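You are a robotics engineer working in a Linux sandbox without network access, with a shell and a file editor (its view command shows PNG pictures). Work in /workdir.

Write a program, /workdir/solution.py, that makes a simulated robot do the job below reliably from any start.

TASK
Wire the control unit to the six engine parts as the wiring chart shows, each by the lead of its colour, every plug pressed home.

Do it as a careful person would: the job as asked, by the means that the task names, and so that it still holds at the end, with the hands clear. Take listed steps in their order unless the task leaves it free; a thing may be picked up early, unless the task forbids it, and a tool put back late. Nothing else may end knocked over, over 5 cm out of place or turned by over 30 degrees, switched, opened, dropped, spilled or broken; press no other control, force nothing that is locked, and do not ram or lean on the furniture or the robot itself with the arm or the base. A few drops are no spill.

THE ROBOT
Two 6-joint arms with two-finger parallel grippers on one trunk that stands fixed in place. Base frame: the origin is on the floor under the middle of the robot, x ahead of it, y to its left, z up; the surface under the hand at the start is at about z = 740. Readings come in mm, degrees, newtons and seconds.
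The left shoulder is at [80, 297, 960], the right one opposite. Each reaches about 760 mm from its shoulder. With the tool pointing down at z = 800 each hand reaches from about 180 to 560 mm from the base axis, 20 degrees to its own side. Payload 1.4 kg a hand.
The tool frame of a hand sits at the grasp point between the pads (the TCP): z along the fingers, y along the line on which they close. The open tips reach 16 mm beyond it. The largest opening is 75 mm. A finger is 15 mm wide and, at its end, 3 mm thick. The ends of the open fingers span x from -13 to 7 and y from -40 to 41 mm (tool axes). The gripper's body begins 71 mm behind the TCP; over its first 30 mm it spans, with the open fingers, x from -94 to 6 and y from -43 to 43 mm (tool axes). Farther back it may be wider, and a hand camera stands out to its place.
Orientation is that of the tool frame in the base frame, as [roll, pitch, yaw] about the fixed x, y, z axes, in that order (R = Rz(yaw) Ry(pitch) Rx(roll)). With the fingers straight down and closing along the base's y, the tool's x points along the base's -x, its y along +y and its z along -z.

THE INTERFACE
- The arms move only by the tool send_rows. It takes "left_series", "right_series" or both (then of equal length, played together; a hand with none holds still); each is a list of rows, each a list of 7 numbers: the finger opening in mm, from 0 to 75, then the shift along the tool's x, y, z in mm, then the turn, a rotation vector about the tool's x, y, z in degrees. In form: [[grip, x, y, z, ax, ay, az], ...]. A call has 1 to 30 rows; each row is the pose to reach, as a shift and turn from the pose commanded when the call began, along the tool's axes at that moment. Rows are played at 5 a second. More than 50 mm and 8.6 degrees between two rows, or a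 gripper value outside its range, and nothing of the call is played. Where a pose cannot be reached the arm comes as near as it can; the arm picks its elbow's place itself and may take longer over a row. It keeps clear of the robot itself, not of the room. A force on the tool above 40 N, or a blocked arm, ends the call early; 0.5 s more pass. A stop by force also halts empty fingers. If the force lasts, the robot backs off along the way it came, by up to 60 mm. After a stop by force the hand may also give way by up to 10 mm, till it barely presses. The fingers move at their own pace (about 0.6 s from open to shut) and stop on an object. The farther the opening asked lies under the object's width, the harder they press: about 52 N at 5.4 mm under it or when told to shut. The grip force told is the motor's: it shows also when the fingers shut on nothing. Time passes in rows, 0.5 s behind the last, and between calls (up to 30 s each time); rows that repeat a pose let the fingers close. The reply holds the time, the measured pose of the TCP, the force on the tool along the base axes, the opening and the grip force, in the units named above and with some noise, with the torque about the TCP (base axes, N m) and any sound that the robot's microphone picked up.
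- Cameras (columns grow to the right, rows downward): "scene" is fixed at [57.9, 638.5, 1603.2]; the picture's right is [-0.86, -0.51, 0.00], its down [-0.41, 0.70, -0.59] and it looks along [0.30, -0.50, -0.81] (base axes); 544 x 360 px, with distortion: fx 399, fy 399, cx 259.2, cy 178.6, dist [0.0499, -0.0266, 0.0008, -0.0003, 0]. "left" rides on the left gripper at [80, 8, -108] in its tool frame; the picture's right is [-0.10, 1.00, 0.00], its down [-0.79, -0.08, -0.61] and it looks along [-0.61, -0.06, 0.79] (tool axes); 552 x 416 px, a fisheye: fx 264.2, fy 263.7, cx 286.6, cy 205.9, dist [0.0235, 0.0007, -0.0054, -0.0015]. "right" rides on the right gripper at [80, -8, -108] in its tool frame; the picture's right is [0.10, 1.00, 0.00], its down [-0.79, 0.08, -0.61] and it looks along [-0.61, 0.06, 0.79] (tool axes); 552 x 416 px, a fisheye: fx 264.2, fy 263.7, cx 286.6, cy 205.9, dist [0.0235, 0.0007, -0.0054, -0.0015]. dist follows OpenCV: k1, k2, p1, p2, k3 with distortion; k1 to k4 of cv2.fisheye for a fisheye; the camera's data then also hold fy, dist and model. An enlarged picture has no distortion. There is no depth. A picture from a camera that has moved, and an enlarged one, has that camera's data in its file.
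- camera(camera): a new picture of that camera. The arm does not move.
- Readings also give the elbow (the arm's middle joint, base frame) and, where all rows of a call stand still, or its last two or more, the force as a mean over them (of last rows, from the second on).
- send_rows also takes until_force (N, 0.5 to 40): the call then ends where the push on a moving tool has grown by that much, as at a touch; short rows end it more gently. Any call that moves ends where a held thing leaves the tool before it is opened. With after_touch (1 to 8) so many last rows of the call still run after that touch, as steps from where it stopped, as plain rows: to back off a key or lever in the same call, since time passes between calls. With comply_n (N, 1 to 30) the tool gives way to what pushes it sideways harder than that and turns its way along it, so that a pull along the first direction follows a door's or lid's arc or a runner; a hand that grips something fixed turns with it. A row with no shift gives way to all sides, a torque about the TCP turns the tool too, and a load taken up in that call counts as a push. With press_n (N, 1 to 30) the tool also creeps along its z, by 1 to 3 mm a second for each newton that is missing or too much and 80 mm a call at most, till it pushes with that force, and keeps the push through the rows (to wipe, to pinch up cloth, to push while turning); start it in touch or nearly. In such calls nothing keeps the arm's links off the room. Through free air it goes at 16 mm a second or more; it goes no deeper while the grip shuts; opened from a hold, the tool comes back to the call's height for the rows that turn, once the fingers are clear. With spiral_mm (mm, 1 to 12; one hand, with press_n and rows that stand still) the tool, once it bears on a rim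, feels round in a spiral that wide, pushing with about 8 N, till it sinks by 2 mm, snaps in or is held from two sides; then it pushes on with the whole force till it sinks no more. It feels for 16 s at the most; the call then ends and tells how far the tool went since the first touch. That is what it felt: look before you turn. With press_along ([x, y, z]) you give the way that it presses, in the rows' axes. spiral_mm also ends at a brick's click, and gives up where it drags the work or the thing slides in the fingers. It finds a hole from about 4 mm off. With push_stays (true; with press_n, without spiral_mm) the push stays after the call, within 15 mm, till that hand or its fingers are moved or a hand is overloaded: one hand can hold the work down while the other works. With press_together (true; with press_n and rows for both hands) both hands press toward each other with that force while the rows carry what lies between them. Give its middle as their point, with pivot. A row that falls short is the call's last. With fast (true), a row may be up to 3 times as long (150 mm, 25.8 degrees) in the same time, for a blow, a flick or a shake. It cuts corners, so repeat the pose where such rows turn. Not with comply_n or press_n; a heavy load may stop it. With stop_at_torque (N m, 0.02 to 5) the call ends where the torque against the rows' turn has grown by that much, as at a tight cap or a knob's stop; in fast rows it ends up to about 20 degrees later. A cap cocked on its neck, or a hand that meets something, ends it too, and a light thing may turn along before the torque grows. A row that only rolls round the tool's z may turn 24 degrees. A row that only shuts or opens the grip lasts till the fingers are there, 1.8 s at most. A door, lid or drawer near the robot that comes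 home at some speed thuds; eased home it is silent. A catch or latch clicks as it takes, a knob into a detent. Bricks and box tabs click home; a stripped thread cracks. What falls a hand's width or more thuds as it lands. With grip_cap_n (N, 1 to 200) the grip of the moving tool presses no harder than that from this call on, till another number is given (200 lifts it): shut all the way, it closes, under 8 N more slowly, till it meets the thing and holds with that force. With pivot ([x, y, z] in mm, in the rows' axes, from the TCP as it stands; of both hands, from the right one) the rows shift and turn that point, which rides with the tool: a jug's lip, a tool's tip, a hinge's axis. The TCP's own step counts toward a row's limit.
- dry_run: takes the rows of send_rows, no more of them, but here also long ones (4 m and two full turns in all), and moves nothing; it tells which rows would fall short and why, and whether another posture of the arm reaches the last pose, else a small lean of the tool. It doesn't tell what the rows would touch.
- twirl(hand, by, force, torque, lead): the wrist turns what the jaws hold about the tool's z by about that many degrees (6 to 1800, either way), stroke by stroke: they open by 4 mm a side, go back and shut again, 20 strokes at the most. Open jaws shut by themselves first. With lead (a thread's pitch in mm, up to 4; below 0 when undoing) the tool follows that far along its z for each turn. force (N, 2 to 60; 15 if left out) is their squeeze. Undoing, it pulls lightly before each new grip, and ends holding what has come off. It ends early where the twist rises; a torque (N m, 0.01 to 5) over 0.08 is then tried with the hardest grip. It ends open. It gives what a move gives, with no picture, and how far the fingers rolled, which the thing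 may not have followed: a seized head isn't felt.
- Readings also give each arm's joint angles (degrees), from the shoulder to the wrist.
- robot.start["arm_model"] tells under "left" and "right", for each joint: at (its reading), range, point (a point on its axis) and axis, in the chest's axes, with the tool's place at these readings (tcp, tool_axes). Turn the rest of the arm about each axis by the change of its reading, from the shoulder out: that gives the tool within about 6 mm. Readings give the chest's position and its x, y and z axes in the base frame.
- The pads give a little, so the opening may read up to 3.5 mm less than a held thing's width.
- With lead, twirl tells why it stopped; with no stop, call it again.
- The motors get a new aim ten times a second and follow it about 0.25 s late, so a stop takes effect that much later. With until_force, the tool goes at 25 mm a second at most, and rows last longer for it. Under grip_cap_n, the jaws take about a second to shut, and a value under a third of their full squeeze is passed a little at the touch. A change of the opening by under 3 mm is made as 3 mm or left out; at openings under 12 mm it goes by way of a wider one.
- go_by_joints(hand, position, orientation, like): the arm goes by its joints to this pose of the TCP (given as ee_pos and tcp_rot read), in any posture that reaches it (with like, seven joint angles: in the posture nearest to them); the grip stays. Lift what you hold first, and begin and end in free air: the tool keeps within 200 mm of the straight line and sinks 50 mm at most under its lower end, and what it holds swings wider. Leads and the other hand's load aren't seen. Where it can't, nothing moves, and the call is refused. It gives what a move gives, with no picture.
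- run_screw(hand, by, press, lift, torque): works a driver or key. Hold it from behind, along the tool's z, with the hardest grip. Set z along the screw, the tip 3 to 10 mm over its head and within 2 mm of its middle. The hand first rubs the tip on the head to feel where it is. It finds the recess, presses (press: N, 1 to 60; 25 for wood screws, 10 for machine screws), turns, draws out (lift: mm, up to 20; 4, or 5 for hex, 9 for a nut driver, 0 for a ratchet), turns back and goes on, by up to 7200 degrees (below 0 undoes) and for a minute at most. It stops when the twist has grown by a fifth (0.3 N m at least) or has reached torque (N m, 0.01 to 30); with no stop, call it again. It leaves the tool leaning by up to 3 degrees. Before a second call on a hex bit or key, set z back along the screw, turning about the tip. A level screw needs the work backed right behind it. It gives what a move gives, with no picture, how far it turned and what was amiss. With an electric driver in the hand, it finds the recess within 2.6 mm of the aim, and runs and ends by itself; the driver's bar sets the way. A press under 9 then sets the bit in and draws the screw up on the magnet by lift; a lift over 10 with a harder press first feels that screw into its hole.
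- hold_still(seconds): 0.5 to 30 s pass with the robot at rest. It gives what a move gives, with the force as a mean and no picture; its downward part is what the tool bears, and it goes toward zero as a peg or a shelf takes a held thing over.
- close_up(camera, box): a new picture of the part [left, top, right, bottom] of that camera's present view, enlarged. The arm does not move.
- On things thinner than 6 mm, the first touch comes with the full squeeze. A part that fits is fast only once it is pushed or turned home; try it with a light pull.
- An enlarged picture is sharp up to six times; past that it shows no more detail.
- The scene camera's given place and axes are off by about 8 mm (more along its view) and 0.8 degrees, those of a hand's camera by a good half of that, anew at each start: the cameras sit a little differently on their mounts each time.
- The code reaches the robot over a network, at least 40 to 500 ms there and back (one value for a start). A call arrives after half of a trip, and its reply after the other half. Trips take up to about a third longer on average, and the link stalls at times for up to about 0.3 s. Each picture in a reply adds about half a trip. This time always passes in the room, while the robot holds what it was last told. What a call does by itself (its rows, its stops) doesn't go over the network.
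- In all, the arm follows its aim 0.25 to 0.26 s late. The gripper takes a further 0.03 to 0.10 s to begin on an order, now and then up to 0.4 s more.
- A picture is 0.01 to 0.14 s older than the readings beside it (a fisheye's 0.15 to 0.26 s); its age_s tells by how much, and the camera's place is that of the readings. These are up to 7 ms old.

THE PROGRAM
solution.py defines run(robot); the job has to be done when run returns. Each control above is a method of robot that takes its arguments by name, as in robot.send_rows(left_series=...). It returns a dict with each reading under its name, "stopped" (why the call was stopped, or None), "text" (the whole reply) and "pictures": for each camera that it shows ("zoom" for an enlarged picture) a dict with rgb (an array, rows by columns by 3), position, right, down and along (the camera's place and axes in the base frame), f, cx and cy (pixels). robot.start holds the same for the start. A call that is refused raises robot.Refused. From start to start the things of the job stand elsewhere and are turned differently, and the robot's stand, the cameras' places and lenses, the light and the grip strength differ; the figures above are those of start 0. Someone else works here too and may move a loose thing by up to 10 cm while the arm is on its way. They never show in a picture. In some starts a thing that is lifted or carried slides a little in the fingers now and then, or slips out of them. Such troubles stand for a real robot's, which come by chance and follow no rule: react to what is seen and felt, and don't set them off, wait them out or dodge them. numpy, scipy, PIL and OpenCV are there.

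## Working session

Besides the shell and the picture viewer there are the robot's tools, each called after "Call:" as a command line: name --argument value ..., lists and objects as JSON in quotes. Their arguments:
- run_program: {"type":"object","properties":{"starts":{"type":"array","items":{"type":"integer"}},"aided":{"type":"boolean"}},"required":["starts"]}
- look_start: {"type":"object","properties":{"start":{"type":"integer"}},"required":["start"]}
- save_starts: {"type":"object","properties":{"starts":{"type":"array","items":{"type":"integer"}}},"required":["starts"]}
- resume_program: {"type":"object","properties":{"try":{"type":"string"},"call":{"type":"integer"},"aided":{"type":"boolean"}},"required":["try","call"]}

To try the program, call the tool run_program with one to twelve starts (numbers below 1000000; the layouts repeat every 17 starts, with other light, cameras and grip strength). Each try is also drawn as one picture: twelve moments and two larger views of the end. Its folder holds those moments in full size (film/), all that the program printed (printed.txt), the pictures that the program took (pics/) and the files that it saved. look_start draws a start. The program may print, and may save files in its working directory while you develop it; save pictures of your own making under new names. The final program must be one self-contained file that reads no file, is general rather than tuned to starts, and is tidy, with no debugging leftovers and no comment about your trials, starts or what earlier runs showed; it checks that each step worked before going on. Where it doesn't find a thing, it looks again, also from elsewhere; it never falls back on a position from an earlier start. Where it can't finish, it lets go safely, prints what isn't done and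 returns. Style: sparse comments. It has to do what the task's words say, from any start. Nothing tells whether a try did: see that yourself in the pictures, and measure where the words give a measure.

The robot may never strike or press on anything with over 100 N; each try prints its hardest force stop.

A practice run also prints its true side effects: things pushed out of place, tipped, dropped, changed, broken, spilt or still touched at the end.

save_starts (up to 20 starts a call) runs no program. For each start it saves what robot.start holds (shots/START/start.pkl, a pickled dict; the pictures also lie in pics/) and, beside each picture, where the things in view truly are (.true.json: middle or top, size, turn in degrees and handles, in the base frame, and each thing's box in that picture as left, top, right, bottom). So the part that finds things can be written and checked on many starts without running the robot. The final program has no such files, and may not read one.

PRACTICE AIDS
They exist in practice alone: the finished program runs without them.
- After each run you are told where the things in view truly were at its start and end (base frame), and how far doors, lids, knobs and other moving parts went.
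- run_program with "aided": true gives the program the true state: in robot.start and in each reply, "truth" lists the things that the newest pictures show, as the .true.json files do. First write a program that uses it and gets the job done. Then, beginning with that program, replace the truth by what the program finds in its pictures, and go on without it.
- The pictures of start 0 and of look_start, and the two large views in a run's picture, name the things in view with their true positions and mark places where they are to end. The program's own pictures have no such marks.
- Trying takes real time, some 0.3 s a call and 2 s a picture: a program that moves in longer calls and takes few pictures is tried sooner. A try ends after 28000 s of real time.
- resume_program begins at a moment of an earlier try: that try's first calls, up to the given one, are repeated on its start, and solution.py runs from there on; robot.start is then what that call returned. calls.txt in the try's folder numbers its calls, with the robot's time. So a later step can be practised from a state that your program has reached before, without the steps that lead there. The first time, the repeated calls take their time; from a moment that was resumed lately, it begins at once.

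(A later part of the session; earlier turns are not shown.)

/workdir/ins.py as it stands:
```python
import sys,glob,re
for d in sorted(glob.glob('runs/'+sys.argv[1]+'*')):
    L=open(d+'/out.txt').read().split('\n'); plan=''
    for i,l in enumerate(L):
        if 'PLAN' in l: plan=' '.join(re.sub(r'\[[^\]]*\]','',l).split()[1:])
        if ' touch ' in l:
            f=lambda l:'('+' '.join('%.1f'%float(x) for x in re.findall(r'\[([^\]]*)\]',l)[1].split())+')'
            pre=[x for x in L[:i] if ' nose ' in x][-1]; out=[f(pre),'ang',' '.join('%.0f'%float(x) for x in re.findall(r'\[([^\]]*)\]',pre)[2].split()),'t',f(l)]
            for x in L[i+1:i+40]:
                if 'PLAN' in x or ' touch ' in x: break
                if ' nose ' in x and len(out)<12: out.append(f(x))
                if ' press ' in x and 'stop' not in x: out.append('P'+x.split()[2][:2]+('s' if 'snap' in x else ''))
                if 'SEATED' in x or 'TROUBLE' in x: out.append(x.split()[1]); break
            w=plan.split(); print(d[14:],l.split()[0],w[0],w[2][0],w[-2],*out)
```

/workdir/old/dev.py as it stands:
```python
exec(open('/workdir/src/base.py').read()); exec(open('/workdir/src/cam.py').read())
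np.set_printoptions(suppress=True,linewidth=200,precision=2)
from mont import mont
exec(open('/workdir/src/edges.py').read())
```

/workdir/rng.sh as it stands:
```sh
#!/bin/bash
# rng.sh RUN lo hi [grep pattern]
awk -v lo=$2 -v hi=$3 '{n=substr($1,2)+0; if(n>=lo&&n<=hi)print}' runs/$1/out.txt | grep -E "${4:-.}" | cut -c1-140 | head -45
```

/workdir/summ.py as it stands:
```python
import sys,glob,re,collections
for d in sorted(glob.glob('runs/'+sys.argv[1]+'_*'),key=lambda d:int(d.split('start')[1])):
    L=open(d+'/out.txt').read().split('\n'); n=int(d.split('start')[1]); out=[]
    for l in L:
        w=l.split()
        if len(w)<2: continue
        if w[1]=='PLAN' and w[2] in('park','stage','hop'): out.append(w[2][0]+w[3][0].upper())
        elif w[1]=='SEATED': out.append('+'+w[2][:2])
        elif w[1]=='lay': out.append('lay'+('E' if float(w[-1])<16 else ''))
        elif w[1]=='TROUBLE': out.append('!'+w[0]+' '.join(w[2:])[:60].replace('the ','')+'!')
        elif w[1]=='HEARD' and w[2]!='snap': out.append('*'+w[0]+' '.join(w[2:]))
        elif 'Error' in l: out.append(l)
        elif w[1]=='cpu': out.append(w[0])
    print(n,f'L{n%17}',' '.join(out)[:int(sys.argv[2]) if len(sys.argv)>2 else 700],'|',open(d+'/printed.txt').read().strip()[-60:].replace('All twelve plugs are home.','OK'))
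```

Call:
run_program --starts '[32,33,34,35,36,37,38,39,40,41,42,43]'

```text
start 32: the program ran to its end; ended at 1462 s after 892 calls; force stops 0; side effects: none; picture: runs/029_start32/film.png
truly, at the start (base frame, mm): blue lead middle [421.0, -282.0, 744.0]; blue plug middle [407.0, -153.0, 747.0], turned 0.0 degrees; blue plug middle [452.0, -156.0, 747.0], turned -6.0 degrees; red lead middle [476.0, -15.0, 743.0]; red plug middle [456.0, 113.0, 747.0], turned -2.0 degrees; red plug middle [501.0, 112.0, 747.0], turned -1.0 degrees; yellow lead middle [355.0, -272.0, 744.0]; yellow plug middle [290.0, -162.0, 747.0], turned 22.0 degrees; yellow plug middle [326.0, -146.0, 747.0], turned 19.0 degrees; green lead middle [365.0, 377.0, 743.0]; green plug middle [310.0, 259.0, 747.0], turned 165.0 degrees; green plug middle [354.0, 247.0, 747.0], turned 164.0 degrees; orange lead middle [405.0, 110.0, 743.0]; orange plug middle [317.0, 14.0, 747.0], turned 148.0 degrees; orange plug middle [357.0, -11.0, 747.0], turned 148.0 degrees; white lead middle [435.0, 402.0, 744.0]
truly, at the end (base frame, mm): blue lead middle [423.0, 271.0, 765.0]; blue plug middle [529.0, 190.0, 788.0], turned -90.0 degrees; blue plug middle [529.0, 356.0, 788.0], turned -90.0 degrees; red lead middle [454.0, 299.0, 767.0]; red plug middle [529.0, 150.0, 788.0], turned -90.0 degrees; red plug middle [528.0, 450.0, 788.0], turned -85.0 degrees; yellow lead middle [412.0, 17.0, 768.0]; yellow plug middle [529.0, -86.0, 788.0], turned 89.0 degrees; yellow plug middle [529.0, 110.0, 788.0], turned 90.0 degrees; green lead middle [413.0, 171.0, 761.0]; green plug middle [529.0, 70.0, 788.0], turned -91.0 degrees; green plug middle [529.0, 266.0, 788.0],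 turned -90.0 degrees; orange lead middle [429.0, -122.0, 769.0]; orange plug middle [529.0, -272.0, 788.0], turned -90.0 degrees; orange plug middle [529.0, 30.0, 788.0], turned -90.0 degrees; white lead middle [408.0, -90.0, 764.0]
All twelve plugs are home.

start 33: the program ran to its end; ended at 1551 s after 920 calls; force stops 0; side effects: none; picture: runs/029_start33/film.png
truly, at the start (base frame, mm): blue lead middle [394.0, -216.0, 743.0]; blue plug middle [346.0, -94.0, 747.0], turned 11.0 degrees; blue plug middle [392.0, -86.0, 747.0], turned 11.0 degrees; red lead middle [348.0, 79.0, 743.0]; red plug middle [321.0, 208.0, 747.0], turned -3.0 degrees; red plug middle [367.0, 206.0, 747.0], turned -3.0 degrees; yellow lead middle [315.0, -152.0, 743.0]; yellow plug middle [276.0, -30.0, 747.0], turned 12.0 degrees; yellow plug middle [321.0, -20.0, 747.0], turned 12.0 degrees; green lead middle [258.0, 471.0, 743.0]; green plug middle [258.0, 341.0, 747.0], turned -170.0 degrees; green plug middle [303.0, 349.0, 747.0], turned -170.0 degrees; orange lead middle [278.0, 186.0, 743.0]; orange plug middle [240.0, 64.0, 747.0], turned 168.0 degrees; orange plug middle [285.0, 54.0, 747.0], turned 168.0 degrees; white lead middle [462.0, 447.0, 743.0]
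truly, at the end (base frame, mm): blue lead middle [383.0, 334.0, 770.0]; blue plug middle [479.0, 406.0, 788.0], turned -90.0 degrees; blue plug middle [479.0, 240.0, 788.0], turned -90.0 degrees; red lead middle [381.0, 347.0, 763.0]; red plug middle [478.0, 501.0, 788.0], turned -88.0 degrees; red plug middle [479.0, 200.0, 788.0], turned -90.0 degrees; yellow lead middle [364.0, 67.0, 760.0]; yellow plug middle [479.0, 160.0, 788.0], turned -90.0 degrees; yellow plug middle [479.0, -36.0, 788.0], turned -90.0 degrees; green lead middle [363.0, 220.0, 760.0]; green plug middle [479.0, 120.0, 788.0], turned -90.0 degrees; green plug middle [479.0, 316.0, 788.0], turned -89.0 degrees; orange lead middle [395.0, -72.0, 774.0]; orange plug middle [479.0, 80.0, 788.0], turned -90.0 degrees; orange plug middle [479.0, -222.0, 788.0], turned -90.0 degrees; white lead middle [372.0, -37.0, 765.0]
All twelve plugs are home.

start 34: the program ran to its end; ended at 1685 s after 939 calls; force stops 0; side effects: none; picture: runs/029_start34/film.png
truly, at the start (base frame, mm): blue lead middle [372.0, -159.0, 743.0]; blue plug middle [356.0, -31.0, 747.0], turned -3.0 degrees; blue plug middle [402.0, -33.0, 747.0], turned -3.0 degrees; red lead middle [444.0, 46.0, 743.0]; red plug middle [372.0, 155.0, 747.0], turned 23.0 degrees; red plug middle [414.0, 173.0, 747.0], turned 23.0 degrees; yellow lead middle [289.0, -153.0, 743.0]; yellow plug middle [265.0, -25.0, 747.0], turned 0.0 degrees; yellow plug middle [311.0, -25.0, 747.0], turned 0.0 degrees; green lead middle [248.0, 459.0, 743.0]; green plug middle [246.0, 329.0, 747.0], turned -171.0 degrees; green plug middle [291.0, 336.0, 747.0], turned -171.0 degrees; orange lead middle [279.0, 235.0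, 743.0]; orange plug middle [258.0, 128.0, 747.0], turned 170.0 degrees; orange plug middle [304.0, 120.0, 747.0], turned 170.0 degrees; white lead middle [377.0, 429.0, 743.0]
truly, at the end (base frame, mm): blue lead middle [384.0, 336.0, 769.0]; blue plug middle [479.0, 406.0, 788.0], turned -90.0 degrees; blue plug middle [479.0, 240.0, 788.0], turned -90.0 degrees; red lead middle [415.0, 338.0, 765.0]; red plug middle [479.0, 200.0, 788.0], turned -90.0 degrees; red plug middle [479.0, 502.0, 788.0], turned -90.0 degrees; yellow lead middle [363.0, 60.0, 762.0]; yellow plug middle [479.0, 160.0, 788.0], turned -90.0 degrees; yellow plug middle [479.0, -36.0, 788.0], turned -90.0 degrees; green lead middle [363.0, 218.0, 761.0]; green plug middle [479.0, 120.0, 788.0], turned -90.0 degrees; green plug middle [479.0, 316.0, 788.0], turned -90.0 degrees; orange lead middle [380.0, -72.0, 783.0]; orange plug middle [479.0, 80.0, 788.0], turned 91.0 degrees; orange plug middle [479.0, -222.0, 788.0], turned 90.0 degrees; white lead middle [357.0, -38.0, 771.0]
All twelve plugs are home.

start 35: the program ran to its end; ended at 1560 s after 970 calls; force stops 0; side effects: none; picture: runs/029_start35/film.png
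truly, at the start (base frame, mm): blue lead middle [426.0, -221.0, 743.0]; blue plug middle [454.0, -94.0, 747.0], turned -23.0 degrees; blue plug middle [497.0, -112.0, 747.0], turned -23.0 degrees; red lead middle [497.0, 116.0, 743.0]; red plug middle [442.0, 234.0, 747.0], turned 15.0 degrees; red plug middle [486.0, 246.0, 747.0], turned 15.0 degrees; yellow lead middle [295.0, -236.0, 743.0]; yellow plug middle [320.0, -108.0, 747.0], turned -22.0 degrees; yellow plug middle [363.0, -125.0, 747.0], turned -22.0 degrees; green lead middle [410.0, 472.0, 745.0]; green plug middle [323.0, 376.0, 747.0], turned 147.0 degrees; green plug middle [360.0, 352.0, 748.0], turned 146.0 degrees; orange lead middle [247.0, 114.0, 741.0]; orange plug middle [287.0, -10.0, 747.0], turned -152.0 degrees; orange plug middle [327.0, 11.0, 747.0], turned -152.0 degrees; white lead middle [379.0, 466.0, 744.0]
truly, at the end (base frame, mm): blue lead middle [430.0, 340.0, 773.0]; blue plug middle [529.0, 406.0, 788.0], turned -90.0 degrees; blue plug middle [529.0, 240.0, 788.0], turned -90.0 degrees; red lead middle [435.0, 356.0, 766.0]; red plug middle [529.0, 502.0, 788.0], turned -90.0 degrees; red plug middle [529.0, 200.0, 788.0], turned -90.0 degrees; yellow lead middle [413.0, 62.0, 761.0]; yellow plug middle [529.0, 160.0, 788.0], turned -90.0 degrees; yellow plug middle [529.0, -36.0, 788.0], turned -90.0 degrees; green lead middle [413.0, 221.0, 762.0]; green plug middle [529.0, 120.0, 788.0], turned -90.0 degrees; green plug middle [529.0, 316.0, 788.0], turned -90.0 degrees; orange lead middle [427.0, -67.0, 778.0]; orange plug middle [529.0, -222.0, 788.0], turned -90.0 degrees; orange plug middle [529.0, 80.0, 788.0], turned -89.0 degrees; white lead middle [408.0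, -41.0, 768.0]
All twelve plugs are home.

start 36: the program ran to its end; ended at 1892 s after 1082 calls; force stops 2, the hardest at 40 N; side effects: none; picture: runs/029_start36/film.png
truly, at the start (base frame, mm): blue lead middle [473.0, -142.0, 772.0]; blue plug middle [431.0, -33.0, 747.0], turned 13.0 degrees; blue plug middle [475.0, -21.0, 747.0], turned 14.0 degrees; red lead middle [400.0, 77.0, 743.0]; red plug middle [325.0, 183.0, 747.0], turned 25.0 degrees; red plug middle [367.0, 203.0, 747.0], turned 25.0 degrees; yellow lead middle [369.0, -155.0, 743.0]; yellow plug middle [326.0, -32.0, 747.0], turned 9.0 degrees; yellow plug middle [372.0, -25.0, 747.0], turned 9.0 degrees; green lead middle [294.0, 451.0, 743.0]; green plug middle [255.0, 327.0, 747.0], turned 173.0 degrees; green plug middle [301.0, 321.0, 747.0], turned 173.0 degrees; orange lead middle [219.0, 244.0, 743.0]; orange plug middle [230.0, 114.0, 747.0], turned -165.0 degrees; orange plug middle [274.0, 126.0, 747.0], turned -165.0 degrees; white lead middle [463.0, 422.0, 743.0]
truly, at the end (base frame, mm): blue lead middle [368.0, 325.0, 784.0]; blue plug middle [479.0, 240.0, 788.0], turned -90.0 degrees; blue plug middle [479.0, 406.0, 788.0], turned -90.0 degrees; red lead middle [393.0, 348.0, 767.0]; red plug middle [479.0, 502.0, 788.0], turned -89.0 degrees; red plug middle [479.0, 200.0, 788.0], turned -90.0 degrees; yellow lead middle [362.0, 59.0, 763.0]; yellow plug middle [479.0, 160.0, 788.0], turned -90.0 degrees; yellow plug middle [479.0, -36.0, 788.0], turned -90.0 degrees; green lead middle [363.0, 220.0, 760.0]; green plug middle [479.0, 120.0, 788.0], turned -90.0 degrees; green plug middle [479.0, 316.0, 788.0], turned -90.0 degrees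; orange lead middle [378.0, -64.0, 776.0]; orange plug middle [479.0, -222.0, 788.0], turned -90.0 degrees; orange plug middle [479.0, 80.0, 788.0], turned -89.0 degrees; white lead middle [358.0, -40.0, 768.0]
All twelve plugs are home.

start 37: the program ran to its end; ended at 1475 s after 941 calls; force stops 1, the hardest at 40 N; side effects: none; picture: runs/029_start37/film.png
truly, at the start (base frame, mm): blue lead middle [426.0, -199.0, 743.0]; blue plug middle [422.0, -68.0, 747.0], turned -3.0 degrees; blue plug middle [459.0, -76.0, 747.0], turned -9.0 degrees; red lead middle [429.0, 94.0, 743.0]; red plug middle [411.0, 222.0, 747.0], turned -2.0 degrees; red plug middle [457.0, 221.0, 747.0], turned -2.0 degrees; yellow lead middle [359.0, -187.0, 744.0]; yellow plug middle [319.0, -60.0, 747.0], turned 11.0 degrees; yellow plug middle [363.0, -60.0, 747.0], turned 12.0 degrees; green lead middle [332.0, 506.0, 743.0]; green plug middle [305.0, 379.0, 747.0], turned 178.0 degrees; green plug middle [351.0, 377.0, 747.0], turned 178.0 degrees; orange lead middle [284.0, 277.0, 743.0]; orange plug middle [310.0, 150.0, 747.0], turned -158.0 degrees; orange plug middle [353.0, 167.0, 747.0], turned -158.0 degrees; white lead middle [383.0, 439.0, 743.0]
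truly, at the end (base frame, mm): blue lead middle [423.0, 326.0, 764.0]; blue plug middle [529.0, 240.0, 788.0], turned -90.0 degrees; blue plug middle [529.0, 406.0, 788.0], turned -90.0 degrees; red lead middle [432.0, 352.0, 760.0]; red plug middle [528.0, 501.0, 788.0], turned -89.0 degrees; red plug middle [529.0, 200.0, 788.0], turned -90.0 degrees; yellow lead middle [412.0, 60.0, 765.0]; yellow plug middle [529.0, 160.0, 788.0], turned -90.0 degrees; yellow plug middle [529.0, -36.0, 788.0], turned -90.0 degrees; green lead middle [413.0, 221.0, 761.0]; green plug middle [529.0, 120.0, 788.0], turned -90.0 degrees; green plug middle [529.0, 316.0, 788.0], turned -90.0 degrees; orange lead middle [437.0, -69.0, 775.0]; orange plug middle [529.0, -222.0, 788.0], turned 90.0 degrees; orange plug middle [529.0, 80.0, 788.0], turned 90.0 degrees; white lead middle [413.0, -16.0, 765.0]
All twelve plugs are home.

start 38: the program ran to its end; ended at 1379 s after 847 calls; force stops 0; side effects: none; picture: runs/029_start38/film.png
truly, at the start (base frame, mm): blue lead middle [426.0, -293.0, 743.0]; blue plug middle [412.0, -164.0, 747.0], turned -4.0 degrees; blue plug middle [458.0, -167.0, 747.0], turned -4.0 degrees; red lead middle [426.0, -13.0, 743.0]; red plug middle [418.0, 117.0, 747.0], turned -7.0 degrees; red plug middle [464.0, 112.0, 747.0], turned -7.0 degrees; yellow lead middle [279.0, -256.0, 743.0]; yellow plug middle [297.0, -127.0, 747.0], turned -18.0 degrees; yellow plug middle [341.0, -141.0, 747.0], turned -18.0 degrees; green lead middle [353.0, 457.0, 743.0]; green plug middle [317.0, 332.0, 747.0], turned 174.0 degrees; green plug middle [362.0, 327.0, 747.0], turned 174.0 degrees; orange lead middle [293.0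, 206.0, 743.0]; orange plug middle [295.0, 76.0, 747.0], turned -169.0 degrees; orange plug middle [340.0, 85.0, 747.0], turned -169.0 degrees; white lead middle [425.0, 379.0, 743.0]
truly, at the end (base frame, mm): blue lead middle [425.0, 267.0, 767.0]; blue plug middle [529.0, 190.0, 788.0], turned -90.0 degrees; blue plug middle [529.0, 356.0, 788.0], turned -90.0 degrees; red lead middle [431.0, 301.0, 764.0]; red plug middle [529.0, 452.0, 788.0], turned -90.0 degrees; red plug middle [529.0, 150.0, 788.0], turned -90.0 degrees; yellow lead middle [413.0, 13.0, 762.0]; yellow plug middle [529.0, 110.0, 788.0], turned -90.0 degrees; yellow plug middle [529.0, -86.0, 788.0], turned -89.0 degrees; green lead middle [413.0, 167.0, 762.0]; green plug middle [529.0, 70.0, 788.0], turned -90.0 degrees; green plug middle [529.0, 266.0, 788.0], turned -90.0 degrees; orange lead middle [435.0, -121.0, 778.0]; orange plug middle [529.0, 30.0, 788.0], turned -90.0 degrees; orange plug middle [529.0, -272.0, 788.0], turned -90.0 degrees; white lead middle [408.0, -80.0, 773.0]
All twelve plugs are home.

start 39: the program ran to its end; ended at 1440 s after 839 calls; force stops 0; side effects: none; picture: runs/029_start39/film.png
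truly, at the start (base frame, mm): blue lead middle [352.0, -324.0, 743.0]; blue plug middle [392.0, -201.0, 747.0], turned -27.0 degrees; blue plug middle [433.0, -222.0, 747.0], turned -27.0 degrees; red lead middle [408.0, -74.0, 743.0]; red plug middle [332.0, 32.0, 747.0], turned 26.0 degrees; red plug middle [373.0, 52.0, 747.0], turned 26.0 degrees; yellow lead middle [267.0, -322.0, 743.0]; yellow plug middle [264.0, -191.0, 747.0], turned -4.0 degrees; yellow plug middle [307.0, -200.0, 747.0], turned -14.0 degrees; green lead middle [260.0, 375.0, 743.0]; green plug middle [262.0, 245.0, 747.0], turned -169.0 degrees; green plug middle [307.0, 253.0, 747.0], turned -169.0 degrees; orange lead middle [304.0, 16.0, 743.0]; orange plug middle [299.0, -107.0, 747.0], turned 174.0 degrees; orange plug middle [345.0, -112.0, 747.0], turned 174.0 degrees; white lead middle [456.0, 274.0, 743.0]
truly, at the end (base frame, mm): blue lead middle [376.0, 218.0, 763.0]; blue plug middle [479.0, 140.0, 788.0], turned -90.0 degrees; blue plug middle [479.0, 306.0, 788.0], turned -90.0 degrees; red lead middle [380.0, 250.0, 763.0]; red plug middle [479.0, 402.0, 788.0], turned -90.0 degrees; red plug middle [479.0, 100.0, 788.0], turned -91.0 degrees; yellow lead middle [362.0, -36.0, 763.0]; yellow plug middle [479.0, 60.0, 788.0], turned -90.0 degrees; yellow plug middle [479.0, -136.0, 788.0], turned -90.0 degrees; green lead middle [362.0, 119.0, 763.0]; green plug middle [479.0, 20.0, 788.0], turned -92.0 degrees; green plug middle [479.0, 216.0, 788.0], turned -90.0 degrees; orange lead middle [379.0, -175.0, 773.0]; orange plug middle [479.0, -322.0, 788.0], turned -90.0 degrees; orange plug middle [479.0, -20.0, 788.0], turned -90.0 degrees; white lead middle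 [358.0, -140.0, 767.0]
All twelve plugs are home.

start 40: the program ran to its end; ended at 1514 s after 947 calls; force stops 1, the hardest at 45 N; side effects: none; picture: runs/029_start40/film.png
truly, at the start (base frame, mm): blue lead middle [388.0, -392.0, 743.0]; blue plug middle [431.0, -268.0, 747.0], turned -28.0 degrees; blue plug middle [469.0, -292.0, 747.0], turned -24.0 degrees; red lead middle [492.0, -120.0, 743.0]; red plug middle [414.0, -18.0, 747.0], turned 32.0 degrees; red plug middle [453.0, 6.0, 747.0], turned 32.0 degrees; yellow lead middle [364.0, -359.0, 746.0]; yellow plug middle [318.0, -234.0, 747.0], turned 8.0 degrees; yellow plug middle [367.0, -233.0, 747.0], turned 14.0 degrees; green lead middle [320.0, 284.0, 743.0]; green plug middle [282.0, 160.0, 747.0], turned 173.0 degrees; green plug middle [327.0, 155.0, 747.0], turned 173.0 degrees; orange lead middle [360.0, -16.0, 743.0]; orange plug middle [291.0, -125.0, 747.0], turned 154.0 degrees; orange plug middle [333.0, -145.0, 747.0], turned 154.0 degrees; white lead middle [524.0, 306.0, 743.0]
truly, at the end (base frame, mm): blue lead middle [410.0, 173.0, 761.0]; blue plug middle [529.0, 256.0, 788.0], turned -90.0 degrees; blue plug middle [529.0, 90.0, 787.0], turned -90.0 degrees; red lead middle [438.0, 191.0, 767.0]; red plug middle [529.0, 50.0, 788.0], turned 90.0 degrees; red plug middle [529.0, 352.0, 788.0], turned -90.0 degrees; yellow lead middle [412.0, -92.0, 763.0]; yellow plug middle [529.0, 10.0, 788.0], turned -90.0 degrees; yellow plug middle [529.0, -186.0, 788.0], turned -90.0 degrees; green lead middle [413.0, 66.0, 762.0]; green plug middle [529.0, -30.0, 788.0], turned -90.0 degrees; green plug middle [529.0, 166.0, 788.0], turned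 -90.0 degrees; orange lead middle [429.0, -222.0, 769.0]; orange plug middle [529.0, -372.0, 788.0], turned -90.0 degrees; orange plug middle [529.0, -70.0, 788.0], turned -90.0 degrees; white lead middle [412.0, -208.0, 764.0]
All twelve plugs are home.

start 41: the program ran to its end; ended at 1835 s after 1040 calls; force stops 1, the hardest at 40 N; side effects: none; picture: runs/029_start41/film.png
truly, at the start (base frame, mm): blue lead middle [467.0, -323.0, 743.0]; blue plug middle [417.0, -205.0, 747.0], turned 17.0 degrees; blue plug middle [461.0, -192.0, 747.0], turned 17.0 degrees; red lead middle [405.0, 38.0, 743.0]; red plug middle [392.0, 167.0, 747.0], turned -4.0 degrees; red plug middle [438.0, 164.0, 747.0], turned -4.0 degrees; yellow lead middle [362.0, -194.0, 743.0]; yellow plug middle [277.0, -98.0, 747.0], turned 36.0 degrees; yellow plug middle [314.0, -71.0, 747.0], turned 36.0 degrees; green lead middle [284.0, 453.0, 746.0]; green plug middle [221.0, 334.0, 747.0], turned 163.0 degrees; green plug middle [276.0, 326.0, 747.0], turned 164.0 degrees; orange lead middle [282.0, 198.0, 743.0]; orange plug middle [251.0, 83.0, 747.0], turned 163.0 degrees; orange plug middle [295.0, 70.0, 747.0], turned 163.0 degrees; white lead middle [280.0, 410.0, 743.0]
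truly, at the end (base frame, mm): blue lead middle [376.0, 274.0, 769.0]; blue plug middle [479.0, 356.0, 788.0], turned -90.0 degrees; blue plug middle [478.0, 191.0, 788.0], turned -92.0 degrees; red lead middle [388.0, 288.0, 774.0]; red plug middle [479.0, 150.0, 788.0], turned -91.0 degrees; red plug middle [479.0, 452.0, 788.0], turned -89.0 degrees; yellow lead middle [363.0, 17.0, 763.0]; yellow plug middle [479.0, 110.0, 788.0], turned -90.0 degrees; yellow plug middle [479.0, -86.0, 788.0], turned -90.0 degrees; green lead middle [362.0, 175.0, 765.0]; green plug middle [479.0, 70.0, 788.0], turned -90.0 degrees; green plug middle [479.0, 266.0, 788.0], turned -90.0 degrees; orange lead middle [380.0, -131.0, 769.0]; orange plug middle [479.0, -272.0, 788.0], turned -90.0 degrees; orange plug middle [479.0, 30.0, 788.0], turned -89.0 degrees; white lead middle [360.0, -101.0, 761.0]
All twelve plugs are home.

start 42: the program ran to its end; ended at 1764 s after 1071 calls; force stops 0; side effects: none; picture: runs/029_start42/film.png
truly, at the start (base frame, mm): blue lead middle [406.0, -219.0, 743.0]; blue plug middle [414.0, -89.0, 747.0], turned -14.0 degrees; blue plug middle [459.0, -100.0, 747.0], turned -14.0 degrees; red lead middle [338.0, 121.0, 743.0]; red plug middle [374.0, 246.0, 747.0], turned -25.0 degrees; red plug middle [416.0, 225.0, 747.0], turned -27.0 degrees; yellow lead middle [269.0, -250.0, 743.0]; yellow plug middle [256.0, -121.0, 747.0], turned -5.0 degrees; yellow plug middle [302.0, -124.0, 747.0], turned -5.0 degrees; green lead middle [230.0, 474.0, 743.0]; green plug middle [244.0, 344.0, 747.0], turned -164.0 degrees; green plug middle [288.0, 357.0, 747.0], turned -164.0 degrees; orange lead middle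 [334.0, 134.0, 743.0]; orange plug middle [262.0, 27.0, 747.0], turned 160.0 degrees; orange plug middle [304.0, 6.0, 747.0], turned 156.0 degrees; white lead middle [465.0, 481.0, 743.0]
truly, at the end (base frame, mm): blue lead middle [360.0, 321.0, 766.0]; blue plug middle [479.0, 406.0, 788.0], turned -90.0 degrees; blue plug middle [479.0, 240.0, 788.0], turned -90.0 degrees; red lead middle [380.0, 351.0, 763.0]; red plug middle [478.0, 501.0, 788.0], turned -86.0 degrees; red plug middle [479.0, 200.0, 788.0], turned -90.0 degrees; yellow lead middle [377.0, 68.0, 763.0]; yellow plug middle [479.0, -36.0, 788.0], turned -90.0 degrees; yellow plug middle [479.0, 160.0, 788.0], turned -90.0 degrees; green lead middle [379.0, 219.0, 766.0]; green plug middle [479.0, 316.0, 788.0], turned -90.0 degrees; green plug middle [479.0, 120.0, 788.0], turned -90.0 degrees; orange lead middle [378.0, -72.0, 771.0]; orange plug middle [479.0, 80.0, 788.0], turned 90.0 degrees; orange plug middle [479.0, -222.0, 788.0], turned 90.0 degrees; white lead middle [375.0, -41.0, 764.0]
All twelve plugs are home.

start 43: the program ran to its end; ended at 2426 s after 1288 calls; force stops 0; side effects: none; picture: runs/029_start43/film.png
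truly, at the start (base frame, mm): blue lead middle [471.0, -254.0, 743.0]; blue plug middle [436.0, -134.0, 747.0], turned 16.0 degrees; blue plug middle [481.0, -122.0, 747.0], turned 16.0 degrees; red lead middle [450.0, 15.0, 743.0]; red plug middle [386.0, 126.0, 747.0], turned 24.0 degrees; red plug middle [428.0, 145.0, 747.0], turned 24.0 degrees; yellow lead middle [264.0, -300.0, 743.0]; yellow plug middle [248.0, -171.0, 747.0], turned -3.0 degrees; yellow plug middle [294.0, -174.0, 747.0], turned -3.0 degrees; green lead middle [294.0, 395.0, 744.0]; green plug middle [235.0, 292.0, 747.0], turned 169.0 degrees; green plug middle [277.0, 256.0, 747.0], turned 169.0 degrees; orange lead middle [345.0, 19.0, 743.0]; orange plug middle [287.0, -95.0, 747.0], turned 160.0 degrees; orange plug middle [330.0, -111.0, 747.0], turned 160.0 degrees; white lead middle [357.0, 398.0, 744.0]
truly, at the end (base frame, mm): blue lead middle [381.0, 225.0, 763.0]; blue plug middle [479.0, 306.0, 788.0], turned 90.0 degrees; blue plug middle [479.0, 140.0, 787.0], turned 89.0 degrees; red lead middle [385.0, 255.0, 761.0]; red plug middle [479.0, 402.0, 788.0], turned -90.0 degrees; red plug middle [479.0, 100.0, 787.0], turned -90.0 degrees; yellow lead middle [362.0, -38.0, 763.0]; yellow plug middle [479.0, 60.0, 788.0], turned -90.0 degrees; yellow plug middle [479.0, -136.0, 788.0], turned -90.0 degrees; green lead middle [378.0, 131.0, 764.0]; green plug middle [479.0, 20.0, 788.0], turned -91.0 degrees; green plug middle [478.0, 215.0, 789.0], turned -87.0 degrees; orange lead middle [379.0, -171.0, 770.0]; orange plug middle [479.0, -322.0, 788.0], turned -90.0 degrees; orange plug middle [479.0, -20.0, 788.0], turned -89.0 degrees; white lead middle [359.0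, -149.0, 764.0]
All twelve plugs are home.
```

```bash
cd /workdir && python3 summ.py 029 1200; python3 ins.py 029 | tail -20
```

```text
32 L15 hO pO pW pG sR +PE +2 sB +1 +AI hW pW sG +OX +4 sY +CR +3 sW +6 +CO sO +TH +5 [892] | OK
33 L16 hO pO pW sR +2 +PE sB +1 +AI hW pW sG +OX +4 sY +CR +3 sW +CO +6 sO ![772]fingers do not get down beside orange plug! ![816]orange plug does not go into socket THROTTLE! lay +TH +5 [920] | OK
34 L0 hO pO pW sR +PE sR +2 sB +1 +AI hW pW sG +OX +4 sY +CR +3 sW +6 +CO sO +TH +5 ![923]audit PEDAL 1.36! [939] | OK
35 L1 hO pO pG pW sR ![188]fingers did not get red cable alone! sR +2 +PE sB +1 +AI hW pW sG +OX +4 sY +CR +3 sW +6 +CO sO ![837]fingers do not get down beside orange plug! +TH +5 ![933]audit COIL 3.18! [970] | OK
36 L2 pW sR ![141]red plug does not go into socket PEDAL! lay +PE +2 sB pO hO pO sB +1 ![449]left arm stopped short: stopped in row 5 (left hand): th! +AI hW pW sG +OX +4 sY +CR +3 sW ![834]right arm stopped short: stopped in row 1 (right hand): ! +CO +6 sO +TH sO +5 [1082] | OK
37 L3 hO pO pW sR +2 +PE sB +1 +AI hW pW sG +OX +4 sY +3 +CR pO pO sW ![730]white plug does not go into socket 6! lay +6 +CO sO +TH +5 [941] | OK
38 L4 hO pO pW sR ![127]left arm cannot reach that far! sR +2 +PE sB +1 +AI hW pW sG +OX +4 sY +CR +3 sW +6 +CO sO +TH +5 [847] | OK
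39 L5 hO pO pW sR +2 +PE sB +1 +AI hW pW sG +OX +4 sY +CR +3 sW +CO +6 sO +TH +5 [839] | OK
40 L6 pO pW sR +PE +2 pG pY sB +AI ![388]blue plug does not go into socket 1! lay ![391]in recover left arm stopped short: stopped in row 20 (le! ![418]audit 1 5.37! hW pW sG +OX +4 sY +CR +3 sW +6 +CO sO +TH +5 [947] | OK
41 L7 hO pO pG pW sR +PE +2 sB +1 +AI hW pW ![456]right arm stopped short: stopped in row 21 (right hand):! sG +OX +4 sY +CR +3 pO *[691]thud hO pO pO ![787]right arm stopped short: out of reach! sW +CO +6 sO ![912]right arm stopped short: out of reach! sO +5 +TH [1040] | OK
42 L8 hO pO pW sR +2 ![237]red plug does not go into socket PEDAL! lay sR +PE sB +1 sB ![410]left arm stopped short: stopped in row 4 (left hand): th! sB ![431]blue lead is no longer there! sB +AI hW pW sG +4 +OX hY *[708]thud sY +3 +CR sW +CO +6 sO +TH +5 [1071] | OK
43 L9 pO pW pG pW pW sR +2 +PE sB +1 +AI hW pW sG layE +OX ![620]audit: not home 4 None! sG ![639]green lead is no longer there! sG ![681]fingers did not get green cable alone! sG ![717]green lead is no longer there! ![742]green plug has moved! sG *[787]pop ![801]audit 2 4.45! ![823]audit 1 1.61! ![846]audit: not home AIR None! sB +AI +4 sY +CR +3 sW +6 +CO sO +5 +TH [1288] | OK
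42 [680] green l OXYGEN (-2.8 0.1 -1.3) ang -1 -0 -0 t (0.9 -0.1 0.3) P5 (2.7 0.4 0.8) P22s SEATED
42 [793] yellow l 3 (-3.2 -0.4 -0.2) ang -0 -2 -0 t (0.8 -0.1 1.4) P5 (2.9 -0.5 -0.1) P22s SEATED
42 [831] yellow r CRANK (-2.2 1.4 0.2) ang 1 -1 1 t (1.3 0.1 0.1) P5 (3.0 -1.5 0.6) P22s SEATED
42 [898] white r COIL (-3.5 -0.2 0.3) ang 1 -0 0 t (1.1 1.6 0.3) P5 (2.6 -0.7 0.6) P22s SEATED
42 [932] white r 6 (-4.9 0.0 -0.3) ang 2 0 0 t (0.5 0.6 0.2) P5 (2.0 0.7 0.9) P22s SEATED
42 [1003] orange r THROTTLE (-4.3 1.2 -0.2) ang 1 0 1 t (1.0 0.5 -1.0) P5 (4.6 -0.7 0.1) P22s SEATED
42 [1037] orange r 5 (-4.7 -0.4 -1.1) ang 1 -0 -0 t (0.5 0.8 0.2) P5 (3.5 0.6 0.1) P22s SEATED
43 [259] red r 2 (-3.7 -0.1 0.4) ang -0 -1 0 t (1.6 0.7 -1.0) P5 (4.6 0.7 0.1) P22s SEATED
43 [297] red l PEDAL (-3.5 0.6 0.3) ang -0 -0 0 t (0.9 0.1 -0.6) P5 (5.0 -0.8 0.2) P22s SEATED
43 [375] blue l 1 (-4.4 -0.3 0.7) ang -0 -0 0 t (1.2 0.4 -0.5) P5 (4.6 -0.3 0.3) P22s SEATED
43 [412] blue l AIR (-3.2 1.2 -0.7) ang -0 -0 -1 t (1.1 0.6 -0.6) P5 (4.8 0.2 0.2) P22s SEATED
43 [588] green l OXYGEN (-2.9 -0.4 0.7) ang -0 -0 -0 t (1.3 -0.2 -0.8) P5 (4.5 0.2 0.3) P22s SEATED
43 [912] blue l AIR (-3.7 1.0 0.1) ang -0 -0 -0 t (1.5 0.4 -0.1) P5 (5.0 0.4 0.2) P22s SEATED
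43 [948] green l 4 (-3.5 -0.2 -1.1) ang -0 -0 -0 t (1.9 0.0 0.7) P5 (4.7 -0.4 0.3) P22s SEATED
43 [1013] yellow r CRANK (-4.2 0.6 -0.5) ang -1 -1 -0 t (1.7 -0.0 0.1) P5 (4.4 0.1 0.1) P22s SEATED
43 [1046] yellow r 3 (-4.6 -0.7 -0.4) ang -0 -1 -0 t (1.4 0.5 0.3) P5 (3.5 0.1 0.4) P22s SEATED
43 [1114] white r 6 (-3.4 -0.2 -0.9) ang -0 0 0 t (1.2 0.2 0.9) P5 (2.6 0.1 0.8) P22s SEATED
43 [1150] white r COIL (-4.5 -0.1 0.2) ang -0 0 -0 t (0.1 0.6 0.2) P5 (2.1 0.0 0.9) P22s SEATED
43 [1219] orange r 5 (-4.1 0.3 -0.2) ang -0 -0 -0 t (1.2 -0.0 0.3) P5 (3.9 0.1 0.3) P22s SEATED
43 [1256] orange r THROTTLE (-2.9 -1.1 -0.7) ang 1 -0 -0 t (1.1 -0.1 -1.1) P5 (3.6 -0.1 0.3) P22s SEATED
```

View /workdir/runs/029_start32/film.png

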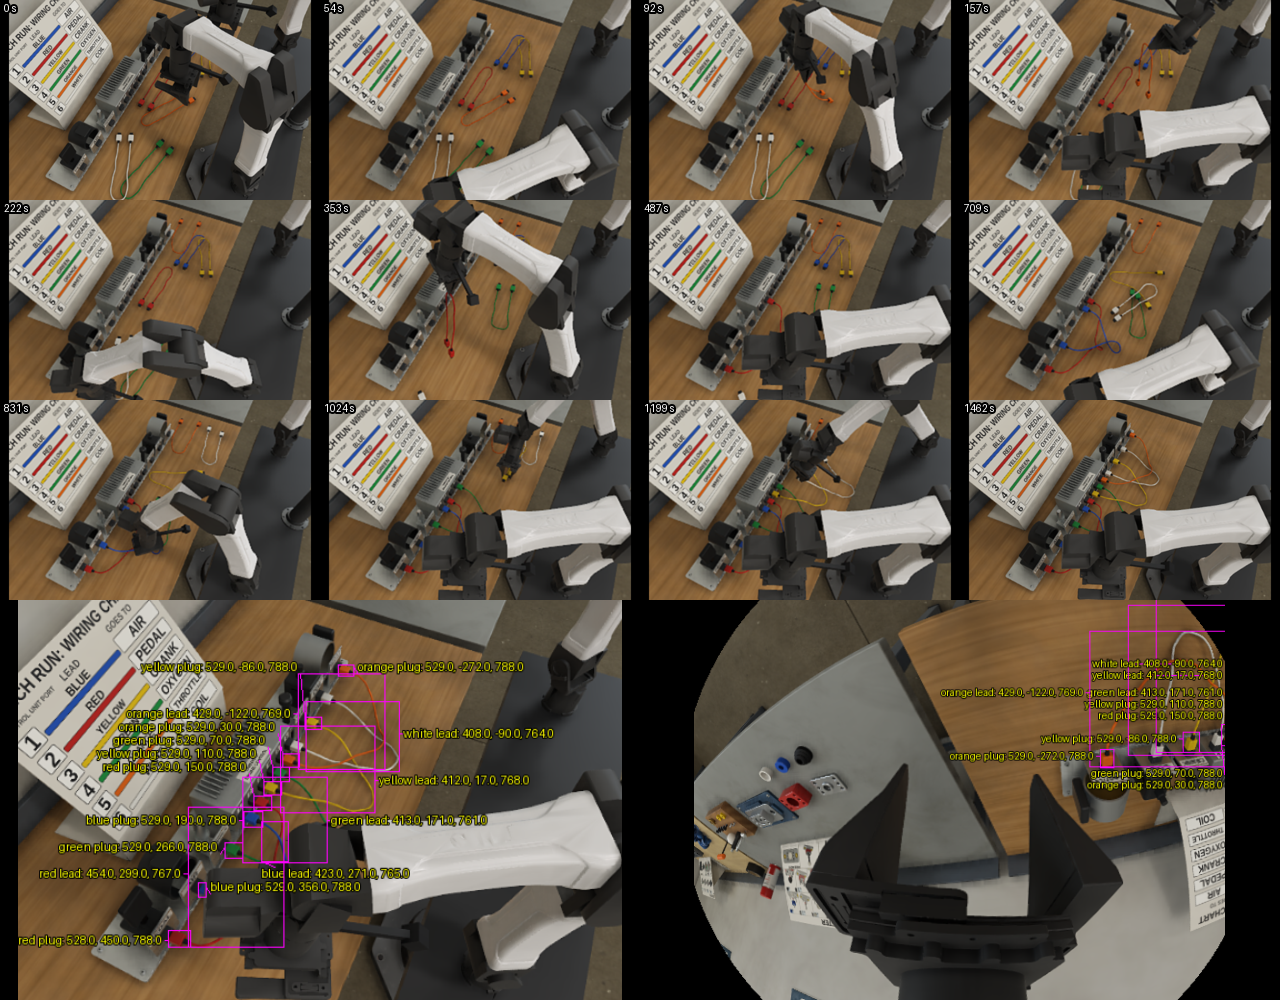

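```bash
cd /workdir && for s in 32 34 35 42 43; do echo == $s; grep -E " audit |again|press stop" runs/029_start$s/out.txt | tail -18| awk '{print}' | cut -c1-110 | grep -E "PEDAL|TROUBLE|again|COIL|OXY"; done; grep -h -E "PEDAL" runs/029_start32/out.txt | head; cat runs/029_start32/printed.txt | tail -5
```

```text
== 32
[867] audit COIL right 0.74 0.66 0.91 [ 1.22  0.68 -0.54 -1.62  0.3  -0.12]
[884] audit OXYGEN left 0.74 0.68 0.61 [ 0.89 -0.02 -0.27  0.55  0.09  0.57]
[888] audit PEDAL left 0.77 0.62 0.62 [-0.58 -0.53  0.31  0.55 -0.21  4.39]
[890] audit PEDAL left 0.8 0.68 0.68 [ 0.29 -0.59 -0.87 -0.82 -0.89  4.47]
== 34
[898] audit COIL right 0.75 0.63 0.98 [ 1.24  0.95 -0.43 -1.59  1.17  0.09]
[915] audit OXYGEN left 0.72 0.69 0.69 [ 1.09 -0.43 -0.06  0.45  0.74 -0.17]
[919] audit PEDAL left 0.76 0.61 0.62 [-0.26 -0.2  -0.13  0.27 -0.13  1.09]
[921] audit PEDAL left 0.8 0.65 0.62 [-0.17  0.01 -0.25  0.23  0.22  1.54]
[923] audit PEDAL left 0.95 0.63 0.61 [-0.52 -0.65  0.15 -0.75 -0.04  0.46]
[923] TROUBLE audit PEDAL 1.36
[930] again 19.1 [ 0.58 -0.91  0.49]
[937] audit PEDAL left 0.74 0.63 0.6 [ 0.94 -0.46  0.21 -0.01  0.4  -0.22]
== 35
[927] audit COIL right 0.75 0.61 0.76 [-2.08  0.26 -0.55 -1.05 -1.83 -2.34]
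[930] audit COIL left 0.82 0.4 0.82 [-1.67  0.53 -1.23  1.24 -2.26 -1.55]
[933] audit COIL right 0.99 0.58 0.74 [-2.32  0.3  -0.42 -0.3  -2.43 -2.01]
[933] TROUBLE audit COIL 3.18
[940] again 19.2 [-0.38 -0.68 -0.68]
[947] audit COIL right 0.74 0.63 0.78 [ 0.7   0.33 -0.45 -1.83 -0.35 -0.17]
[964] audit OXYGEN left 0.77 0.65 0.68 [ 0.89 -0.24 -0.18  0.72 -0.38  0.01]
[968] audit PEDAL left 0.8 0.68 0.62 [ 0.88  0.46  0.1  -0.3   0.57  0.65]
== 42
[1046] audit COIL right 0.75 0.62 0.96 [ 1.21  0.93 -0.36 -2.48  0.81  0.04]
[1063] audit OXYGEN left 0.77 0.67 0.63 [ 1.14 -0.49 -0.04  0.62  1.04 -0.49]
[1067] audit PEDAL left 0.73 0.6 0.6 [-0.19 -0.52  0.21 -0.27  0.95  2.96]
[1069] audit PEDAL left 0.8 0.66 0.75 [ 0.57 -0.22 -1.02 -1.45  0.23  2.61]
== 43
[840] audit OXYGEN left 0.74 0.62 0.67 [ 0.08 -1.17  0.86  0.9   3.94  3.65]
[848] audit PEDAL left 0.76 0.6 0.62 [ 1.19 -0.45  0.12  0.99  1.23 -0.22]
[1265] audit COIL right 0.74 0.62 0.98 [ 1.01  0.27 -0.45 -0.66 -0.5  -0.39]
[1281] audit OXYGEN right 0.71 0.66 0.99 [ 0.9   0.6  -0.85 -2.18  1.86  2.85]
[1286] audit PEDAL left 0.76 0.62 0.62 [ 1.2  -0.47  0.11  1.24  1.28 -0.27]
[195] best 1.7 PEDAL
[195] PLAN red [-108.81  347.99] 54.44 left (31 False 0) PEDAL 1.7
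[228] SEATED PEDAL
[888] audit PEDAL left 0.77 0.62 0.62 [-0.58 -0.53  0.31  0.55 -0.21  4.39]
[890] audit PEDAL left 0.8 0.68 0.68 [ 0.29 -0.59 -0.87 -0.82 -0.89  4.47]
All twelve plugs are home.
```

```bash
cd /workdir && cat pics.py maps.py | head -70; ./rng.sh 029_start32 385 440 "PLAN|press|nose|SEATED|HEARD"
```

```text
"""pics.py RUN cols scale calls... : montage of the last picture at or before each call number (w123 = wide only)"""
from dev import *
d,start,calls=load(sys.argv[1]); ims=[]
for a in sys.argv[4:]:
    kinds=('camera',) if a[0]=='w' else ('camera','close_up'); n=int(a.lstrip('w'))
    i=max(i for i in range(min(n,len(calls))) if calls[i][0] in kinds)
    k,p=picture(d,i,calls); im=p['rgb'][...,::-1]
    if k!='scene': im=im[::-1,::-1]
    s=float(sys.argv[3])*416/im.shape[0]; im=cv2.resize(im,None,fx=s,fy=s,interpolation=cv2.INTER_AREA if s<1 else cv2.INTER_CUBIC)
    cv2.putText(im,f'{i+1} {calls[i][1]["camera"][0]}',(3,14),0,.5,(0,255,255),2); ims.append(im)
mont(ims,'v/m.png',int(sys.argv[2]),rot=False)
"""maps.py RUN lo hi: every survey (wide pictures in a row of overviews) as a picture strip"""
from dev import *
import copy
_z=open('/workdir/src/z_dev.py').read(); exec(_z[_z.index('_ARM ='):_z.index('class Recorder')])
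def at(d,n=10**9):
    """job in the saved state at or before call n, and a generator of views"""
    rb=Replay(d); job=Job(rb); S=pickle.load(open(rb.d+'/states.pkl','rb')); k=max(k for k in S if k<=n); _restore(job,S[k]); rb.i=k
    def gen(want):
        for i,(n,kw,r) in enumerate(rb.calls):
            if n in('camera','close_up'):
                if i in want: yield i,View(picture(rb.d,i,rb.calls)[1],job.arms[kw['camera']=='right'])
            elif 'left_width' in r:
                for a in job.arms: a.read(r)
    return job,gen,rb
if __name__=='__main__':
  ims=[]
  for d,lo,hi in zip(*[iter(sys.argv[1:])]*3):
    job,gen,rb=at(d); calls=rb.calls
    idx=[i for i,c in enumerate(calls) if c[0]=='camera' and max(int(lo),26)<=i<=int(hi) and c[1]['camera']!='scene']
    rgb=None; last=-9
    def flush():
        if rgb is not None:
            o=np.clip(rgb,0,255).astype(np.uint8)[28:205,20:660,::-1][::-1,::-1].copy(); o=cv2.resize(o,None,fx=1.2,fy=1.2); cv2.putText(o,f'{d[-2:]} {last}',(3,14),0,.5,(0,255,255),1); ims.append(o)
    for i,v in gen(idx):
        if v.arm.pose[2,3]<930 or v.width<60: continue
        if i-last>4: flush(); rgb=np.zeros((*CELLS.shape[:2],3),np.float32); rng=np.full(CELLS.shape[:2],700.)
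        last=i
        P=apply(inv(v.pose)@job.room.bench,np.dstack([CELLS,np.full(CELLS.shape[:2],-44.7)])); ok=norm(P)<rng; ok[ok]=v.sees(P[ok],4.)
        rgb[ok]=sample(v.rgb,v.project(P))[ok]; rng[ok]=norm(P)[ok]
    flush()
  mont(ims,'v/m.png',2,rot=False)
[420] PLAN park white right [-220.92 -142.16] ([-205. -305.] -90.0 225.0 0.0 1.95 -63.97 -63.97)
```

```bash
cd /workdir && grep -nE "HEARD|SEATED|TROUBLE|PLAN" runs/029_start35/out.txt | tail -22 | cut -c1-120; ./rng.sh 029_start35 933 947; echo; ./rng.sh 029_start34 923 937; echo;  grep -E "HEARD|SEATED|TROUBLE|again" runs/029_start43/out.txt | sed -n '10,40p' | cut -c1-120
```

```text
364:[649] HEARD snap
366:[651] SEATED CRANK
370:[655] PLAN yellow [-137.62 -107.05] 35.53 left (31 False 0) 3 0.41
397:[685] HEARD snap
399:[687] SEATED 3
407:[701] PLAN stage white right [-136.14 -310.17] ([-250. -125.] -70.0 225.0 0.0 1.56 -58.41 -58.41)
414:[721] PLAN white [-138.24 -308.65] -63.26 right (31 False 0) 6 0.91
441:[750] HEARD snap
443:[752] SEATED 6
447:[755] PLAN white [-191.49 -317.24] -77.27 right (31 False 0) COIL 1.85
474:[787] HEARD snap
476:[789] SEATED COIL
480:[800] PLAN stage orange right [ -58.32 -284.88] ([-235. -140.] -60.0 250.0 1.75 4.35 -150.18 -150.18)
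487:[825] PLAN orange [-142.67 -335.68] -76.17 left (31 False 0) 5 6.33
491:[837] TROUBLE the fingers do not get down beside the orange plug
496:[844] PLAN orange [-161.36 -350.9 ] -72.42 right (31 False 0) THROTTLE 7.46
523:[880] HEARD snap
525:[882] SEATED THROTTLE
529:[885] PLAN orange [ -76.81 -306.11] 1.2 right (38 False 0) 5 2.2
564:[921] HEARD snap
566:[923] SEATED 5
572:[933] TROUBLE audit COIL 3.18
[933] audit COIL right 0.99 0.58 0.74 [-2.32  0.3  -0.42 -0.3  -2.43 -2.01]
[933] TROUBLE audit COIL 3.18
[935] sight 0.91 [-0.9   0.84 -0.96 -0.22  0.75  0.04]
[940] again 19.2 [-0.38 -0.68 -0.68]
[941] held 0.49 0.51 0.54 [-0.02  0.37  1.99  0.32  0.66 -0.16] 19.2
[941] bench 0.9 [ 0.71  0.01  0.35  0.02  0.02 -0.01]
[941] nose [ 3.53 -0.46  1.34] [-0.56  1.67 -0.59] [-2.8 -0.3  1.1]
[942] press 22.0 [ 2.95 -0.5   0.99] [-1.5 -0.1 -1. ] False
[943] held 0.5 0.59 0.59 [-2.46 -0.12  0.95 -0.28  1.49  0.08] 19.0
[943] bench 0.9 [ 0.21  0.01  0.36  0.07  0.04 -0.04]
[943] nose [ 3.71 -0.91  2.13] [-1.2   3.74 -0.12] [-1.5 -0.1 -1. ]
[947] audit COIL right 0.74 0.63 0.78 [ 0.7   0.33 -0.45 -1.83 -0.35 -0.17]

[923] audit PEDAL left 0.95 0.63 0.61 [-0.52 -0.65  0.15 -0.75 -0.04  0.46]
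[923] TROUBLE audit PEDAL 1.36
[925] sight 0.93 [-0.4  -1.68 -0.37 -0.01  0.5  -0.29]
[930] again 19.1 [ 0.58 -0.91  0.49]
[931] held 0.5 0.84 0.84 [ 5.72 -0.04 -1.97 -0.04 -2.77 -0.72] 19.1
[931] bench 0.95 [ 1.33  0.04 -0.1   0.1  -0.   -0.09]
[931] nose [11.32 -1.04  0.16] [-0.93 -1.64 -0.51] [-3.2 -1.3  0.5]
[932] press 22.0 [0.7  0.9  0.18] [-2.1  0.1  1. ] False
[933] held 0.6 0.83 0.83 [ 0.09 -0.08 -0.11 -0.17  0.1  -0.08] 19.1
[933] bench 0.89 [-0.18  0.02  0.03  0.05  0.06 -0.06]
[933] nose [12.3  -0.25  0.17] [-1.28 -1.55 -0.49] [-2.1  0.1  1. ]
[937] audit PEDAL left 0.74 0.63 0.6 [ 0.94 -0.46  0.21 -0.01  0.4  -0.22]

[593] SEATED OXYGEN
[620] TROUBLE audit: not home 4 None
[639] TROUBLE the green lead is no longer there
[681] TROUBLE the fingers did not get the green cable alone
[717] TROUBLE the green lead is no longer there
[742] TROUBLE the green plug has moved
[787] HEARD pop
[801] TROUBLE audit 2 4.45
[809] again 19.0 [-0.27 -0.61  0.79]
[823] TROUBLE audit 1 1.61
[831] again 19.0 [0.33 0.11 0.96]
[846] TROUBLE audit: not home AIR None
[915] HEARD snap
[917] SEATED AIR
[951] HEARD snap
[953] SEATED 4
[1016] HEARD snap
[1018] SEATED CRANK
[1049] HEARD snap
[1051] SEATED 3
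[1117] HEARD snap
[1119] SEATED 6
[1153] HEARD snap
[1155] SEATED COIL
[1222] HEARD snap
[1224] SEATED 5
[1259] HEARD snap
[1261] SEATED THROTTLE
```

```bash
cd /workdir && python3 pics.py 029_start32 3 1.0 w228 w262 w300 w370 884 888 890 w560 w600
```

```text
(no output)
```

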